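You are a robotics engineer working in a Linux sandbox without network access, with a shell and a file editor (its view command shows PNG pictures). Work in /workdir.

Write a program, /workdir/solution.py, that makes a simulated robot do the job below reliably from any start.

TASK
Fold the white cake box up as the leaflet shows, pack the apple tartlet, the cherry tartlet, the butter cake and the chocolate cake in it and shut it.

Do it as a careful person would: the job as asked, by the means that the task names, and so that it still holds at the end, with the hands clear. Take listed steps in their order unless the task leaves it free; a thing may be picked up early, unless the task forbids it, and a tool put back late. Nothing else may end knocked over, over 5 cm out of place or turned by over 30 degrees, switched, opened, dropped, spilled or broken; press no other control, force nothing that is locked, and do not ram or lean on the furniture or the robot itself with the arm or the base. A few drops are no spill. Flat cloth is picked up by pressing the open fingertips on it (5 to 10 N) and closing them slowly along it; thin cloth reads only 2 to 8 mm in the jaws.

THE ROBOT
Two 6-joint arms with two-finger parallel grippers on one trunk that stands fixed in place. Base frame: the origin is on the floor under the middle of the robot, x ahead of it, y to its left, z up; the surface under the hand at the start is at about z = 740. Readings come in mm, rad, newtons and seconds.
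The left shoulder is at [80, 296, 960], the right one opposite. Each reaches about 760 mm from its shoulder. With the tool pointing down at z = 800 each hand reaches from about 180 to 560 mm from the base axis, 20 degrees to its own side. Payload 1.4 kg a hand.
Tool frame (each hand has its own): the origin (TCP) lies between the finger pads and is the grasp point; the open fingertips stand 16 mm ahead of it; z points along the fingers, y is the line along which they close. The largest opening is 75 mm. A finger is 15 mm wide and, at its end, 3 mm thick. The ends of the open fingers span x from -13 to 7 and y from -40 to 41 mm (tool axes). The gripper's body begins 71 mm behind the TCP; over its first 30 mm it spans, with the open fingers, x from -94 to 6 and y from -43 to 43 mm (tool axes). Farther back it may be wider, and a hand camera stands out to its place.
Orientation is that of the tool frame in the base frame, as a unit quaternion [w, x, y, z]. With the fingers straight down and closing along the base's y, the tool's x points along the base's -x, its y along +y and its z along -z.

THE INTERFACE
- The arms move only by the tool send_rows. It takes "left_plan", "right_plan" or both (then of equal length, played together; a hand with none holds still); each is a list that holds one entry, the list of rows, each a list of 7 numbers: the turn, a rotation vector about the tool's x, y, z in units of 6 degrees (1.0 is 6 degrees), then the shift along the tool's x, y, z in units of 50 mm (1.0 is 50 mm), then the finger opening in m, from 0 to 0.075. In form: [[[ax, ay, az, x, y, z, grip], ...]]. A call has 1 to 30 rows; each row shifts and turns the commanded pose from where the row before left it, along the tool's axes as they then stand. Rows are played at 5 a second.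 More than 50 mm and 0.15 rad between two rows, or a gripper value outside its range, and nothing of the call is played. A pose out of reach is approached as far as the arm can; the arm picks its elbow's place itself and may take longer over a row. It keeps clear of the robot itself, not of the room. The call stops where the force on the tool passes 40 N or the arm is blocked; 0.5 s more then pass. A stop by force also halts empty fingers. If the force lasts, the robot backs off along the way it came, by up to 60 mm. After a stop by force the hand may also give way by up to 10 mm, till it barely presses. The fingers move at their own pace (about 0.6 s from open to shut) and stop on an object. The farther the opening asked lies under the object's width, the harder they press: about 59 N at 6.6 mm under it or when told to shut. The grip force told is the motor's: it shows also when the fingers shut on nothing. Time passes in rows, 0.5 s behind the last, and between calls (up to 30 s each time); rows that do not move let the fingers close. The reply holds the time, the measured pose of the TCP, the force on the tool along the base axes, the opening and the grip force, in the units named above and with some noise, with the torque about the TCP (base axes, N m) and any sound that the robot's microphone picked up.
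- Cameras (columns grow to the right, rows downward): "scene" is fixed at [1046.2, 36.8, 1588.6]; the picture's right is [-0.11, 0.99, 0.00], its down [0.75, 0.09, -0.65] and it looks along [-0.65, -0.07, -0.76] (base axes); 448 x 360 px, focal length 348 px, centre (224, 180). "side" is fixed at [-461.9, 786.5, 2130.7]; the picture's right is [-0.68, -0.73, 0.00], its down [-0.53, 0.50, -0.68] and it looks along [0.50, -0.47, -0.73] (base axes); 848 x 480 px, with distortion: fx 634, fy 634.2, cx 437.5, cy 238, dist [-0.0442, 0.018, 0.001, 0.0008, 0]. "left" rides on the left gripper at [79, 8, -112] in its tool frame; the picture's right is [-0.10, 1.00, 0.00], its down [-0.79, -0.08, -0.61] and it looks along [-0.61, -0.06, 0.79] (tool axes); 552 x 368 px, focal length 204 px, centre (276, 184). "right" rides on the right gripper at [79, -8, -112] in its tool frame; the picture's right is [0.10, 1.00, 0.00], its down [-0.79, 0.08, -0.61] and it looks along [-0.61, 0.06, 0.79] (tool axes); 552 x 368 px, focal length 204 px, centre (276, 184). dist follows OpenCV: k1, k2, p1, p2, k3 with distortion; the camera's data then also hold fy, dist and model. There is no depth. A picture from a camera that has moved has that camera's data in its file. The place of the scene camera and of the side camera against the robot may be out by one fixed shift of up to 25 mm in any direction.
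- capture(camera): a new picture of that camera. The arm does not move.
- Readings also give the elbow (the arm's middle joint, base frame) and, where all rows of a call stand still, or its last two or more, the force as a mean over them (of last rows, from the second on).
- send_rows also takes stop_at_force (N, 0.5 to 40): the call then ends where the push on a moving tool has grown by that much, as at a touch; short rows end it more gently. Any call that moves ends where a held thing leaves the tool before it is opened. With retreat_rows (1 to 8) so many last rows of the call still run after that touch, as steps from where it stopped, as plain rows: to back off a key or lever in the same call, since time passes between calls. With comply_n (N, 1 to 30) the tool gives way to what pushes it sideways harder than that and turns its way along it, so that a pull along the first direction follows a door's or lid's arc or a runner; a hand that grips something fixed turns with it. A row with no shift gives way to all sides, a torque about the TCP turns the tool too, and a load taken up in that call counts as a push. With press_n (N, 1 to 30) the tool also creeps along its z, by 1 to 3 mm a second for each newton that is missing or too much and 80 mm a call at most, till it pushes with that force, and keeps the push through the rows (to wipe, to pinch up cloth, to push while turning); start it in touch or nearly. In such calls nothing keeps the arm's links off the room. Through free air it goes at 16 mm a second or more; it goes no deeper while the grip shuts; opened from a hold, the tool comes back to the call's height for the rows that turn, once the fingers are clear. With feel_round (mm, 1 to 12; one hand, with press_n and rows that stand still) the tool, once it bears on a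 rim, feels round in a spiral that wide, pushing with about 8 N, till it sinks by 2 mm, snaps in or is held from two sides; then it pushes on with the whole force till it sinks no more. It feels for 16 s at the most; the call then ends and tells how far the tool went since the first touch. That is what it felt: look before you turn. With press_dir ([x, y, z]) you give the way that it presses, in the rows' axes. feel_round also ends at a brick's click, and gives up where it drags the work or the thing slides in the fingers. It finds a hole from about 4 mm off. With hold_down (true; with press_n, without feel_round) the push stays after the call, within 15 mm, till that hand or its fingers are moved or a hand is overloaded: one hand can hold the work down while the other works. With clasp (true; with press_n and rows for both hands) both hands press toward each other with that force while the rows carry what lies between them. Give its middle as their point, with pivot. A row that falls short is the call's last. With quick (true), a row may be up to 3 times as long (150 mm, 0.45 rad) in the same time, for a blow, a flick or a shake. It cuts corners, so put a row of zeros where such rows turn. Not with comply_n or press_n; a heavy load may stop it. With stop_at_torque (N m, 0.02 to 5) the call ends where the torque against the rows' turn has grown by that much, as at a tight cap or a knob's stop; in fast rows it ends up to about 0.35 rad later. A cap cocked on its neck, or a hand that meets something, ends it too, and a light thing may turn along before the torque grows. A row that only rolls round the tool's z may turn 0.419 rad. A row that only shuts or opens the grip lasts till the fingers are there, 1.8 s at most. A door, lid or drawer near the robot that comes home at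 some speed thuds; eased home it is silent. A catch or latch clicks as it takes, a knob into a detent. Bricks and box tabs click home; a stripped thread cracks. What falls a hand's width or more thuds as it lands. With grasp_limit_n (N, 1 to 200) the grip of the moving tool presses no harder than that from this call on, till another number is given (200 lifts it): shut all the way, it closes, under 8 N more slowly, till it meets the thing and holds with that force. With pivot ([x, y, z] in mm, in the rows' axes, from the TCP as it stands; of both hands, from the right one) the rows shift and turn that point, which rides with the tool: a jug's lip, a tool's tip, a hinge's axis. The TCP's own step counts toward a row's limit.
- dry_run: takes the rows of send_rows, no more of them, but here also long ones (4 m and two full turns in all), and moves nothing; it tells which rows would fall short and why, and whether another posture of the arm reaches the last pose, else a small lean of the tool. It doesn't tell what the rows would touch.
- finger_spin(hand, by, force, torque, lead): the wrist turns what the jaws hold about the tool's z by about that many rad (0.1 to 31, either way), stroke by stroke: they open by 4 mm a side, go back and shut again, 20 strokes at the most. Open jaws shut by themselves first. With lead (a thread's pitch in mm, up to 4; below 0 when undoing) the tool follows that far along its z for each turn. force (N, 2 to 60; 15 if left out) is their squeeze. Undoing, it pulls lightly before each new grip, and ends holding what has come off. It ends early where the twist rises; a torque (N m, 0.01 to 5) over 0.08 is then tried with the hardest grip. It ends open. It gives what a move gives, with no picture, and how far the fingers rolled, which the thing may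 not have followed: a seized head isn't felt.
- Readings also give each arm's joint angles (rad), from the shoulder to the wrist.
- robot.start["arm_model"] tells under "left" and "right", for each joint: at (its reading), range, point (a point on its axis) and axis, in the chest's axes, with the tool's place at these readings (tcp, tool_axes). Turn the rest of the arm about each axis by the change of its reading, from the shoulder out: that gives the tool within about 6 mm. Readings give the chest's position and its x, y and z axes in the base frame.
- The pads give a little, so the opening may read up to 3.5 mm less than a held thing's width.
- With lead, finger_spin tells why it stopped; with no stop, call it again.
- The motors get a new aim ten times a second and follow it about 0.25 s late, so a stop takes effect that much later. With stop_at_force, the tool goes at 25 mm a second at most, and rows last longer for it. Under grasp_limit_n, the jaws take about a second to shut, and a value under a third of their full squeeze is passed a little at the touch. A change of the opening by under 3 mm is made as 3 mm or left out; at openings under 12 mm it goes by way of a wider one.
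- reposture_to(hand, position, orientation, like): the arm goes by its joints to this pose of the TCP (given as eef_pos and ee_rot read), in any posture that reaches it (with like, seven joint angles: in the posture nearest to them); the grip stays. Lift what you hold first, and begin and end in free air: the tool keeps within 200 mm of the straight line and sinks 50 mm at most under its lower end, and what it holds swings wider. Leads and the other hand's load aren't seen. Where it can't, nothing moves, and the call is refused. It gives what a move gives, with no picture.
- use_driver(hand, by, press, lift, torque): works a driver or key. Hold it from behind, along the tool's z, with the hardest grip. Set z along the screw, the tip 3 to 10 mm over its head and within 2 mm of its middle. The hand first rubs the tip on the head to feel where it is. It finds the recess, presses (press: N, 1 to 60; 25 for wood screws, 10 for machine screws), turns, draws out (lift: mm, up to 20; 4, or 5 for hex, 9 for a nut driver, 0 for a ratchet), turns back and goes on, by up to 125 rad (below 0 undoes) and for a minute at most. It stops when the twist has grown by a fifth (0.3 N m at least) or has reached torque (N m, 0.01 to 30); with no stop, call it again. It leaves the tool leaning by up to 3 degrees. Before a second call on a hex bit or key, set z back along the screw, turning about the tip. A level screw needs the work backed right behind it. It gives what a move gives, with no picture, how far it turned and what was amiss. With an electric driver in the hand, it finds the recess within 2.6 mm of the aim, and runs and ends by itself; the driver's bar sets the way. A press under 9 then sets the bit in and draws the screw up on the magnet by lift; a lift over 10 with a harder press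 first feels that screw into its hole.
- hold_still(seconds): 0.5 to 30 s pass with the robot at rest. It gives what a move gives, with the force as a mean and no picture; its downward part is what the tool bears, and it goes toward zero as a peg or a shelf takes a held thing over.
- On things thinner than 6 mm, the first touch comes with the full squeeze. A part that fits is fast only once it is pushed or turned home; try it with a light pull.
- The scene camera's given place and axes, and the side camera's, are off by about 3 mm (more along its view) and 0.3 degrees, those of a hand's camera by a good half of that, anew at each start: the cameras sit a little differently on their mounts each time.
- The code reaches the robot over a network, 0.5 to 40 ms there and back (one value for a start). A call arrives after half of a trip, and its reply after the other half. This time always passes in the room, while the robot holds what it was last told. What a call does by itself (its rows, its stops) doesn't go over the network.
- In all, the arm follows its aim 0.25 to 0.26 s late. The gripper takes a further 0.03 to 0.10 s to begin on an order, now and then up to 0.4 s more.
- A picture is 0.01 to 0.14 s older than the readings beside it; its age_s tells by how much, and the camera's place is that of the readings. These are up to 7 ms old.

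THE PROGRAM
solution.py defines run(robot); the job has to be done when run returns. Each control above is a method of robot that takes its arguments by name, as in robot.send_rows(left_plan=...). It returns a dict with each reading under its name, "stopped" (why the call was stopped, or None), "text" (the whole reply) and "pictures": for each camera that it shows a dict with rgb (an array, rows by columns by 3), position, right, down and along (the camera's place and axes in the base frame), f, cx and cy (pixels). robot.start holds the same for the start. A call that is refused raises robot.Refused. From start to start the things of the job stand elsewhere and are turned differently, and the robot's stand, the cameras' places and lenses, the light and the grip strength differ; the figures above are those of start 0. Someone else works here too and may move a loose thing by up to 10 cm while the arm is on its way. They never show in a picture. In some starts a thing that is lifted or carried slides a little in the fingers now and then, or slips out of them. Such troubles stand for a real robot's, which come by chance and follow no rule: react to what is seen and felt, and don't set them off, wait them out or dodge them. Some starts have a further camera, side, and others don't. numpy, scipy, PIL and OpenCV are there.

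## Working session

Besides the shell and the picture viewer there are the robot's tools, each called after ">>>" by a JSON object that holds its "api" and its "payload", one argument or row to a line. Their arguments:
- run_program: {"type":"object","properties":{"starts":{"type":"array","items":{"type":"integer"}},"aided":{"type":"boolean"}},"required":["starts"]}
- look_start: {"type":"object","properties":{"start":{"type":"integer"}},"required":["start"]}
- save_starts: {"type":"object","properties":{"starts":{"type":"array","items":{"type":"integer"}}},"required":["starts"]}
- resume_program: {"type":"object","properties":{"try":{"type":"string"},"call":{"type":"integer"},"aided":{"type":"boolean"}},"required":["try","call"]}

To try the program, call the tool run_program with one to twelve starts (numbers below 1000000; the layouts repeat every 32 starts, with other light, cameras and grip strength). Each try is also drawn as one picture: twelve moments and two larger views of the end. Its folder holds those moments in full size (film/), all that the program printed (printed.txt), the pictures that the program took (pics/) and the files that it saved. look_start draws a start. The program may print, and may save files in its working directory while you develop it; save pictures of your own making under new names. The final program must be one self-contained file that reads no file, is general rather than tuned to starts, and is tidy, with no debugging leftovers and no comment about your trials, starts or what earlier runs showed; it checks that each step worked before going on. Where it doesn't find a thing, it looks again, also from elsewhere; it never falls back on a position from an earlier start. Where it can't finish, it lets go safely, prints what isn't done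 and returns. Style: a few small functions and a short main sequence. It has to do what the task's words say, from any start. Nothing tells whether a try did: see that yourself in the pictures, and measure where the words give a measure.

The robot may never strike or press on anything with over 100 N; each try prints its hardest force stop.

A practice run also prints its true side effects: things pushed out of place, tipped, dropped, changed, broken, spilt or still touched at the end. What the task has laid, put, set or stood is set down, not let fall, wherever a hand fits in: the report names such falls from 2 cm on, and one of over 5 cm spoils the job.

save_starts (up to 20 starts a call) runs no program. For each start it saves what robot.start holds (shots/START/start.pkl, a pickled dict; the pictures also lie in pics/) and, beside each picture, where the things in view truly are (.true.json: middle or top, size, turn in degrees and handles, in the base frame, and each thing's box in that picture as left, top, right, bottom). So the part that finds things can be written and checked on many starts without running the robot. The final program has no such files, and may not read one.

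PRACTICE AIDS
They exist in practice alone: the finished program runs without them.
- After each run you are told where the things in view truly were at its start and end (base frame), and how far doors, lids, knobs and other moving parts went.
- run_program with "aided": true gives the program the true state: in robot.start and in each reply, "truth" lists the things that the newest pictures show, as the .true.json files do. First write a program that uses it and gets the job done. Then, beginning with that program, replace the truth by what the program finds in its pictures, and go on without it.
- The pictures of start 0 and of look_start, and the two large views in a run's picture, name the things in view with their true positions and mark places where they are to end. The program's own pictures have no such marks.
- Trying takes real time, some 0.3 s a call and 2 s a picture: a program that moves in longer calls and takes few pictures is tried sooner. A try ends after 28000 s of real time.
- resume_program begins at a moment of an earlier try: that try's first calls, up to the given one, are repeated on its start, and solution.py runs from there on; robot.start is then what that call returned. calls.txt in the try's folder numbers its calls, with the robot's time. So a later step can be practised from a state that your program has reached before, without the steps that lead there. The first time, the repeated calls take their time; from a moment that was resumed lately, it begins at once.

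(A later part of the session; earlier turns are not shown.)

View /workdir/view/out.png

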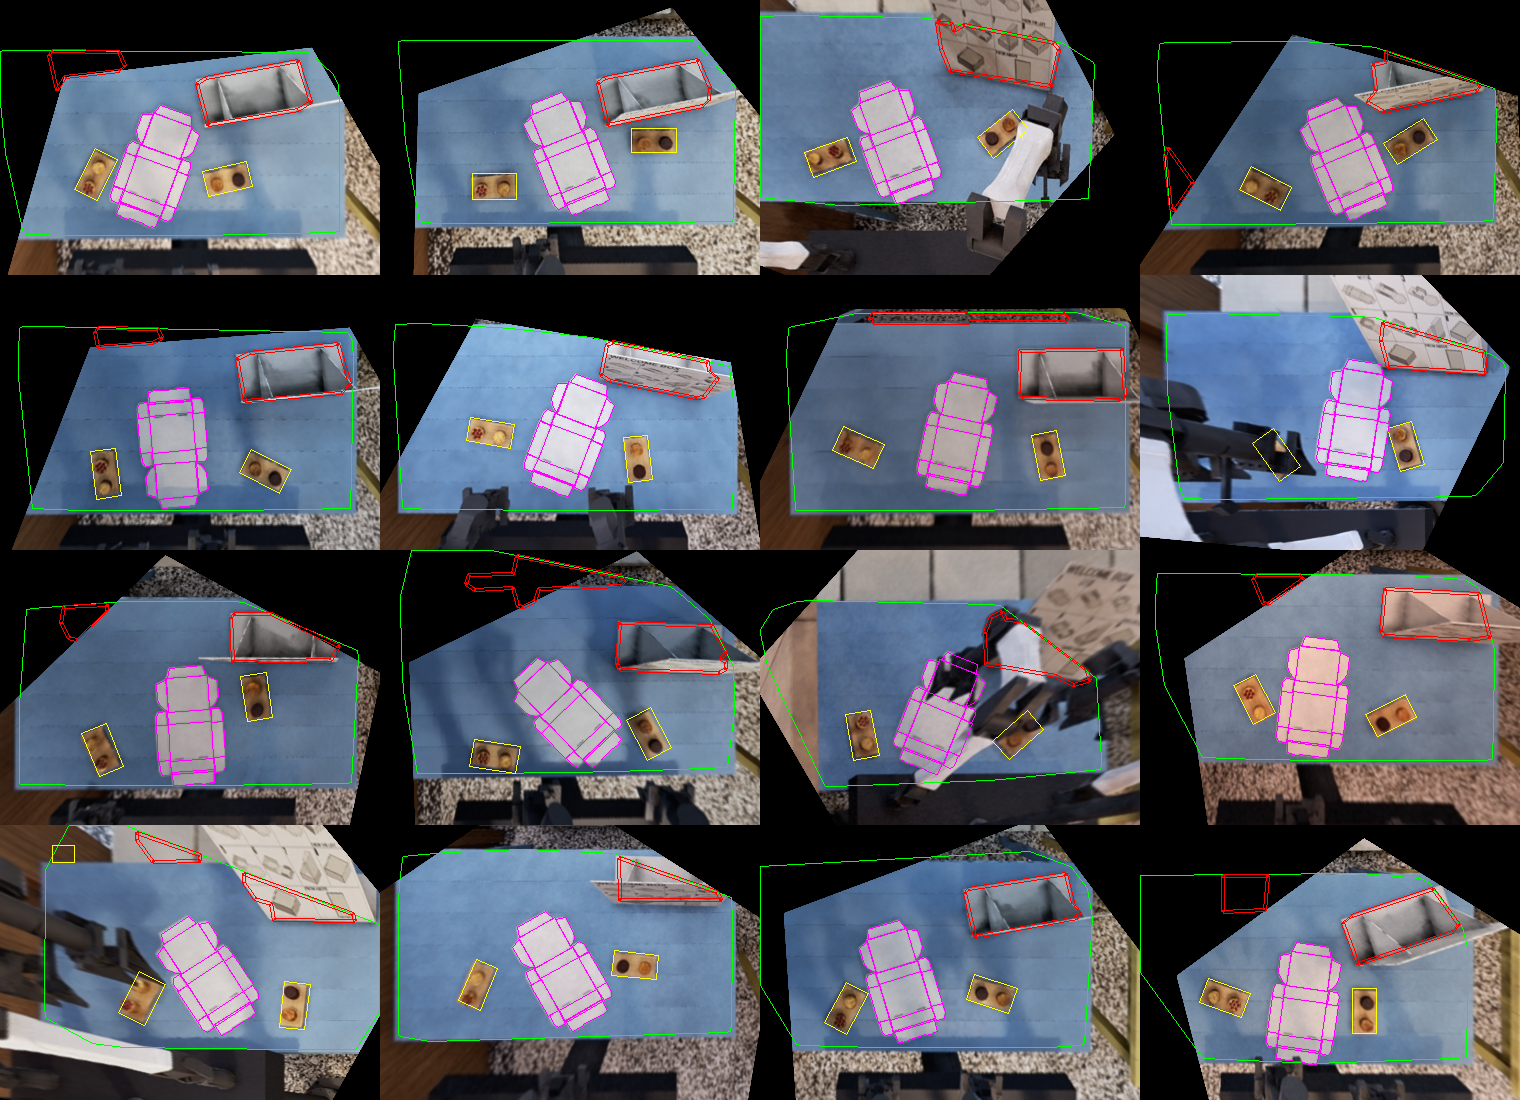

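```bash
cd /workdir && ls src dev tools && wc -l src/*.py
```

```text
dev:
base.py
core.py
dbg.py
e1.py
e2.py
e3.py
e4.py
e5.py
e6.py
e7.py
e8.py
f1.py
f2.py
f3.py
f4.py
f5.py
f6.py
f_ops_old1.py
f_ops_old2.py
f_ops_old3.py
g1.py
g10.py
g11.py
g2.py
g3.py
g4.py
g5.py
g6.py
g7.py
g8.py
g9.py
h1.py
kin.py
none.py
rig.py
src_ctx6
vis.py
vis2.py

src:
a_geo.py
b_box.py
c_arm.py
d_vis.py
dbg.py
e_rig.py
f_find.py
g_ops.py

tools:
L
S
an1.py
an2.py
an3.py
an4.py
an5.py
an6.py
b.sh
b2.sh
beam.py
chartall.py
col.py
dry.py
fitcol.py
fitcol2.py
fitcol3.py
geom.py
m.py
map1.py
map2.py
map3.py
mapx.py
ortho.py
plan1.py
reach.py
summ.py
t1.py
t2.py
t3.py
t4.py
t5.py
top.py
util.py
  109 src/a_geo.py
   73 src/b_box.py
  157 src/c_arm.py
  139 src/d_vis.py
   94 src/dbg.py
  201 src/e_rig.py
   62 src/f_find.py
  515 src/g_ops.py
 1350 total
```

```bash
cd /workdir && cat src/a_geo.py src/b_box.py src/c_arm.py
```

```text
import itertools
import re

import cv2
import numpy as np

# Lengths are in mm, angles in degrees (joints: rad), forces in N. Poses are 4 x 4 matrices.
TABLE = 740.0
X, Y, Z = EYE = np.eye(3)
DOWN = np.diag([-1.0, 1, -1])
TIP = np.array([1.0, 0, 16])


class Trouble(Exception):
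    """A step did not work out."""


def rot(v):
    return cv2.Rodrigues(np.asarray(v, float))[0]


def rotvec(R):
    return cv2.Rodrigues(np.ascontiguousarray(R))[0].ravel()


def turn(axis, degrees):
    return rot(np.radians(degrees) * np.asarray(axis, float))


def pose(p, R=EYE):
    T = np.eye(4)
    T[:3, :3], T[:3, 3] = R, p
    return T


def on_table(x, y, yaw=0):
    return pose([x, y, TABLE], turn(Z, yaw))


def swing(point, axis, degrees):
    """The motion that turns about an axis through a point."""
    R = turn(axis, degrees)
    return pose((EYE - R) @ point, R)


def inv(T):
    return pose(-T[:3, :3].T @ T[:3, 3], T[:3, :3].T)


def apply(T, points):
    return np.asarray(points) @ T[:3, :3].T + T[:3, 3]


def nudge(T, v):
    return T @ pose(v[:3], rot(np.radians(v[3:6])))


def gap(A, B):
    """The nudge that takes pose A to pose B."""
    D = inv(A) @ B
    return np.r_[D[:3, 3], np.degrees(rotvec(D[:3, :3]))]


def line(A, B, step=15.0, angle=5.0):
    d = gap(A, B)
    n = int(max(np.linalg.norm(d[:3]) / step, np.linalg.norm(d[3:]) / angle)) + 1
    return [nudge(A, d * (k + 1) / n) for k in range(n)]


def square(M):
    u, _, vt = np.linalg.svd(np.array(M, float))
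    return u @ vt


def unit(v):
    return np.asarray(v, float) / np.linalg.norm(v)


def wrap(degrees):
    return (degrees + 180) % 360 - 180


def tool_at(place, R, tip=TIP):
    """The tool's pose with orientation R and its point tip at the place given."""
    return pose(np.asarray(place, float) - R @ tip, R)


def backed(T, by):
    return T @ pose([0, 0, -by])


def block(T, low, high):
    """An obstacle: the cuboid between two corners in the frame T."""
    low, high = np.array(low, float), np.array(high, float)
    return np.c_[inv(T @ pose((low + high) / 2))[:3], (high - low) / 2]


def room(balls, blocks):
    """Least distance between balls (x, y, z, radius) and blocks."""
    blocks = np.reshape(blocks, (-1, 3, 5))
    d = np.abs(blocks[:, :, :3] @ balls[:, :3].T + blocks[:, :, 3:4]) - blocks[:, :, 4:]
    return (np.linalg.norm(np.maximum(d, 0), axis=1) + np.minimum(d.max(1), 0) - balls[:, 3]).min(initial=1e3)


def apart(a, b):
    """Least distance between two sets of balls."""
    return (np.linalg.norm(a[:, None, :3] - b[:, :3], axis=2) - a[:, 3:] - b[:, 3]).min()


# The blank in its own frame: origin under the middle of the floor, x to the right side, y to the lid.
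def mirrored(half):
    return half + [(-x, y) for x, y in half[::-1]]


def blank():
    """Each panel's parent, a point and the axis of its crease, and its outline."""
    panels = {
        'floor': (None, None, None, mirrored([(86.5, -74), (86.5, 74)])),
        'front': ('floor', -74 * Y, -X, mirrored([(86.5, -121), (86.5, -74)])),
        'top': ('front', -121 * Y, -X, mirrored([(83.5, -128), (83.5, -121)])),
        'inner': ('top', -128 * Y, -X, mirrored([(30, -171.5), (31, -174.5), (64, -174.5), (65, -171.5), (81.3, -171.5), (83.7, -128)])),
        'back': ('floor', 74 * Y, X, mirrored([(86.5, 74), (86.5, 120.7)])),
        'lid': ('back', 120.7 * Y, X, mirrored([(83, 120.7), (83, 259)])),
        'flap': ('lid', 259 * Y, X, mirrored([(77.5, 259), (66, 297.5)])),
    }
    for hand, s in SIGN.items():
        side = hand + ' side'
        for name, parent, point, axis, outline in (
            (side, 'floor', s * 86.5 * X, -s * Y, [(86.5, -70.7), (134, -70.7), (134, 70.7), (86.5, 70.7)]),
            (hand + ' front ear', side, -70.7 * Y, -X, [(88.5, -129.5), (122, -129.5), (132, -111), (132, -70.7), (88.5, -70.7)]),
            (hand + ' back ear', side, 70.7 * Y, X, [(89, 70.7), (132, 70.7), (132, 105), (122, 124), (89, 124)]),
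            (hand + ' wing', 'lid', s * 82 * X, -s * Y, [(82, 124.5), (98, 133.5), (111, 150), (121.5, 170), (121.5, 237), (82, 252)]),
        ):
            panels[name] = parent, point, axis, [(s * x, y) for x, y in outline][::s]
    return panels


SIGN = {'right': 1, 'left': -1}
OPPOSITE = {'right': 'left', 'left': 'right'}
PANELS = blank()
SLOTS = [[(s * 47.5 + a, -67 + b) for a, b in ((-18.3, -2.2), (-18.3, 2.2), (18.3, 2.2), (18.3, -2.2))] for s in (1, -1)]
SKIN = 1.5
MOVES = 'dx', 'dy', 'lift', 'spin', 'roll', 'pitch'


def panel_poses(box, state):
    """A state holds the creases' angles, and how the floor is moved from its place: dx, dy, lift, spin, roll (right end up), pitch (back end up)."""
    dx, dy, lift, spin, roll, pitch = (state.get(key, 0) for key in MOVES)
    poses = {'floor': box @ pose([dx, dy, lift + SKIN], turn(Z, spin)) @ swing(-86.5 * np.sign(roll) * X, -Y, roll) @ swing(-74 * np.sign(pitch) * Y, X, pitch)}
    for name, (parent, point, axis, _) in PANELS.items():
        if parent:
            poses[name] = poses[parent] @ swing(point, axis, state.get(name, 0))
    return poses


def sweep(*stops, step=5.0):
    """The states on the way through the stops; each stop names only what changes."""
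    states = [stops[0]]
    for stop in stops[1:]:
        last = states[-1]
        change = {key: stop[key] - last.get(key, 0) for key in stop}
        n = int(max(abs(by) / (3 if key in MOVES[:3] else 1) for key, by in change.items()) / step) + 1
        states += [{**last, **{key: stop[key] - by * (n - 1 - k) / n for key, by in change.items()}} for k in range(n)]
    return states


def bricks():
    """The panels as blocks in the flat blank. A wing tapers, so it takes three."""
    for name, (_, point, _, outline) in PANELS.items():
        s = np.sign(outline[0][0])
        for corners in [[(s * 82, a), (s * x, b)] for x, a, b in ((94, 127, 250), (107, 138, 245), (121.5, 160, 240))] if 'wing' in name else [outline]:
            yield name, block(np.eye(4), [*np.min(corners, 0), -SKIN], [*np.max(corners, 0), SKIN])


BRICK_NAMES, BRICKS = (np.array(column) for column in zip(*bricks()))


def panel_blocks(box, angles):
    poses = {name: inv(T) for name, T in panel_poses(box, angles).items()}
    return np.dstack([BRICKS[:, :, :4] @ [poses[name] for name in BRICK_NAMES], BRICKS[:, :, 4]])


def finger_balls():
    balls = []
    for h, thick in ((1, 2.2), (8, 3.7), (16, 5.4), (25, 7.3), (35, 9.5), (47, 15), (60, 23), (72, 28)):
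        for x in np.linspace(6 - thick / 2, min(-4 - h, 30 - 1.6 * h) + thick / 2, 2 + h // 14):
            balls += [(x, s * thick / 2, 16 - h, thick / 2) for s in (1, -1)]
    return np.array(balls)


FINGERS = finger_balls()
HAND = np.array([(79, 0, -112, 24), (42, 0, -115, 12), (12, 0, -115, 12), (-44, -38, -125, 27), (-44, 38, -125, 27), (-44, 0, -140, 34)]
                + [(x, y, -82, 17) for x in (-78, -44, -10) for y in (-28, 0, 28)], float)
JAWS = np.array([(x, s * y, z, 12) for s in (1, -1) for x, y, z in ((-86, 52, -56), (-45, 52, -42), (-4, 56, -52), (-5, 44, 8))], float)
# The links' balls: how far along the link from its joint, how far out from it, radius.
LINKS = {3: np.array([(70, 0, 34), (60, 70, 30), (83, 72, 30), (0, 0, 48)]),
         2: np.array([(220, 8, 41), (155, 30, 36), (90, 37, 42), (20, 30, 60)]),
         1: np.array([(along, 0, 42) for along in (200, 150, 100, 50, 0)])}
STAND = [block(np.eye(4), (-90, -430, 790), (165, 430, 851)), block(np.eye(4), (-120, -80, 0), (60, 80, 1600))]


class Arm:
    """One arm: its kinematics, how far it truly is from its readings, and the rows that steer it."""

    # The unknown errors: joint offsets, sag per N m, play of the wrist, gain of two joints, base pose,
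    # camera mount, and what is left over at a single picture.
    SPREAD = np.r_[1, 1.5, 1.5, 2.5, 2.5, 4, 0.07, 0.1, 0.3, 0.4, 0.3, 1.0, 0.5, 4, 4, 4, 0.6, 1, 0.3, np.repeat([1.7, 0.2, 0.9, 0.2], 3)]
    TYPICAL = np.r_[np.zeros(6), 0.03, 0.05, 0.5, 0.5, 0.25, np.zeros(20)]
    STIFFNESS = np.array([80, 80, 80, 10, 10, 10])
    MASS = np.array([0, 1.5, 1.0, 0.47, 0.37, 0.55])
    FRICTION = np.radians([0.18, 0.7, 0.5, 0.33, 0.38, 0.42])
    DROOP = np.radians([0, 0.3, -0.3, 0, 0, 0])

    def __init__(self, start, name):
        model = start['arm_model'][name]
        self.name = name
        self.used = [i for i, a in enumerate(model['axis']) if np.any(a)]
        chest = pose(start['chest position'], square(start['chest axes']).T)
        self.at, self.range, point, axis = (np.array(model[k], float)[self.used] for k in ('at', 'range', 'point', 'axis'))
        self.point, self.axis = apply(chest, point), np.array([chest[:3, :3] @ unit(a) for a in axis])
        self.point[4] = self.point[5] + self.axis[5] * (self.axis[5] @ (self.point[4] - self.point[5]))
        self.tool = chest @ pose(model['tcp'], square(model['tool_axes']).T)
        self.errors = self.TYPICAL.copy()
        self.hear(start)
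        self.rebase()
        self.grip = self.width

    def chain(self, q):
        """The tool's pose as it is read, and the joints' places and axes."""
        R, p, points, axes = EYE, np.zeros(3), np.zeros((6, 3)), np.zeros((6, 3))
        for i in range(6):
            points[i], axes[i] = R @ self.point[i] + p, R @ self.axis[i]
            R = R @ rot(self.axis[i] * (q[i] - self.at[i]))
            p = points[i] - R @ self.point[i]
        return pose(p, R) @ self.tool, points, axes

    def solve(self, T):
        """The joint angles for a pose, not checked against their ranges."""
        across, bend, roll = self.axis[[1, 4, 5]]
        out = np.cross(across, Z)
        flat = lambda v: complex(v @ out, v[2])
        M = T @ inv(self.tool)
        wrist = apply(M, self.point[4]) - self.point[0]
        yaw = np.angle(complex(wrist @ out, wrist @ across))
        R = rot(-yaw * Z) @ M[:3, :3]
        tilt = np.arccos(np.clip(R @ roll @ across, -1, 1)) - np.arccos(roll @ across)
        tilt *= -np.sign(np.cross(bend, roll) @ across)
        pitch = np.angle(flat(rot(tilt * bend) @ roll) / flat(R @ roll))
        rest = rot(-tilt * bend) @ rot(-pitch * across) @ R
        spin = np.arctan2(np.cross(bend, rest @ bend) @ roll, bend @ rest @ bend)
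        shoulder, upper, fore, last = (flat(v) for v in np.diff(self.point[:5], axis=0))
        reach = flat(rot(-yaw * Z) @ wrist) - shoulder - last * np.exp(-1j * pitch)
        elbow = np.arccos(np.clip((abs(reach) ** 2 - abs(upper) ** 2 - abs(fore) ** 2) / (2 * abs(upper * fore)), -1, 1))
        fold = elbow + np.angle(fore / upper)
        lift = np.angle((upper + fore * np.exp(-1j * fold)) / reach)
        return np.radians(wrap(np.degrees(self.at + [yaw * self.axis[0, 2], lift, fold, pitch - lift - fold, tilt, spin])))

    def slack(self, q):
        """Degrees left to the nearest joint limit or to a stretched elbow."""
        return np.degrees(min((q - self.range[:, 0]).min(), (self.range[:, 1] - q).min(), q[2] - 0.45))

    def bend(self, q, x):
        """How far the joints truly are from their readings q, given the errors x."""
        T, points, axes = self.chain(q)
        middles = np.r_[(points[:-1] + points[1:]) / 2, [apply(T, [-40, 0, -100])]]
        arms = np.cumsum((self.MASS[:, None] * middles)[::-1], 0)[::-1] - np.cumsum(self.MASS[::-1])[::-1, None] * points
        load = 9.81e-3 * (arms[:, 0] * axes[:, 1] - arms[:, 1] * axes[:, 0])
        d = x[:6].copy()
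        d[1:5] += x[6:10] * load[1:5]
        d[3] += x[10] * np.tanh(load[3] / 0.05)
        d[[0, 4]] += x[11:13] * (q[[0, 4]] - [0.5, 1.57])
        return np.radians(d)

    def base(self, x):
        return nudge(pose(self.point[0]), x[13:19]) @ pose(-self.point[0])

    def true(self, q=None, x=None):
        """Where the tool truly is at the readings q."""
        q, x = self.q if q is None else q, self.errors if x is None else x
        return nudge(self.base(x) @ self.chain(q + self.bend(q, x))[0], x[25:31])

    def joints(self, T):
        """The readings at which the tool truly is at T."""
        x = self.errors
        real = self.solve(inv(self.base(x)) @ T @ inv(nudge(np.eye(4), x[25:31])))
        return real - self.bend(real, x)

    def balls(self, q, width, T=None):
        """As balls: the fingers, the rest of the arm, and the arm with the room that the robot keeps for open fingers."""
        T, (_, points, axes) = self.true(q) if T is None else T, self.chain(q)
        fingers = FINGERS[:, :3] + np.sign(FINGERS[:, 1:2]) * Y * width / 2
        body = [np.c_[apply(T, HAND[:, :3]), HAND[:, 3]]]
        for joint, link in LINKS.items():
            along = unit(points[joint + 1] - points[joint])
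            body.append(np.c_[points[joint] + link[:, :2] @ [along, np.cross(along, axes[joint])], link[:, 2]])
        return np.c_[apply(T, fingers), FINGERS[:, 3]], np.vstack(body), np.vstack([np.c_[apply(T, JAWS[:, :3]), JAWS[:, 3]], *body])

    def hear(self, reply):
        w, *v = reply[self.name + '_ee_rot']
        self.read = pose(reply[self.name + '_eef_pos'], rot(2 * np.arctan2(np.linalg.norm(v), w) * unit(v)))
        self.q = (np.array(reply[self.name + '_joint angles'])[self.used] + self.solve(self.read)) / 2
        self.width, self.force = reply[self.name + '_width'], np.array(reply[self.name + '_force'])

    def rebase(self):
        self.sent, self.aim, self.lead = self.read, self.q, np.zeros(6)

    def settle(self):
        """In free air: if the joints are not where they were sent, work out again what the robot was last told."""
        if np.any(np.abs(self.q - self.aim) > 2 * self.FRICTION + 0.006):
            self.sent = self.chain(self.q + self.lead * self.FRICTION - self.DROOP)[0]
            return False
        return True

    def lag(self, way):
        """The push along a direction that the tips lack to reach their aim."""
        T, points, axes = self.chain(self.q)
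        levers = np.cross(axes, apply(T, TIP) - points) @ way
        return levers @ (self.aim - self.q) / (levers ** 2 @ (1e-3 / self.STIFFNESS))

    def give(self, q, push):
        """How far the joints must be sent beyond q for the tips to push as asked."""
        T, points, axes = self.chain(q)
        return np.cross(axes, apply(T, TIP) - points) @ push / 1000 / self.STIFFNESS

    def strength(self, q, way):
        """The hardest push along a direction for which the robot does not yet take the arm for blocked."""
        give = self.give(q, way)
        return min(0.18 / np.abs(give).max(), 140 / np.linalg.norm(gap(self.chain(q)[0], self.chain(q + give)[0])[:3]))

    def row(self, q, grip, push):
        """The row that takes the joints to q. It leads them by what friction holds back and by the push."""
        self.lead = np.clip(self.lead + (q - self.aim) / 0.006, -1, 1)
        self.aim, self.grip = q, grip
        d = gap(self.sent, self.chain(np.clip(q + self.lead * self.FRICTION - self.DROOP + self.give(q, push), *self.range.T))[0])
        d /= max(1, np.linalg.norm(d[:3]) / 49, np.linalg.norm(d[3:]) / 8.5)
        self.sent = nudge(self.sent, d)
        return [*map(float, d[3:] / 6), *map(float, d[:3] / 50), float(np.clip(grip, 0, 75) / 1000)]
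```

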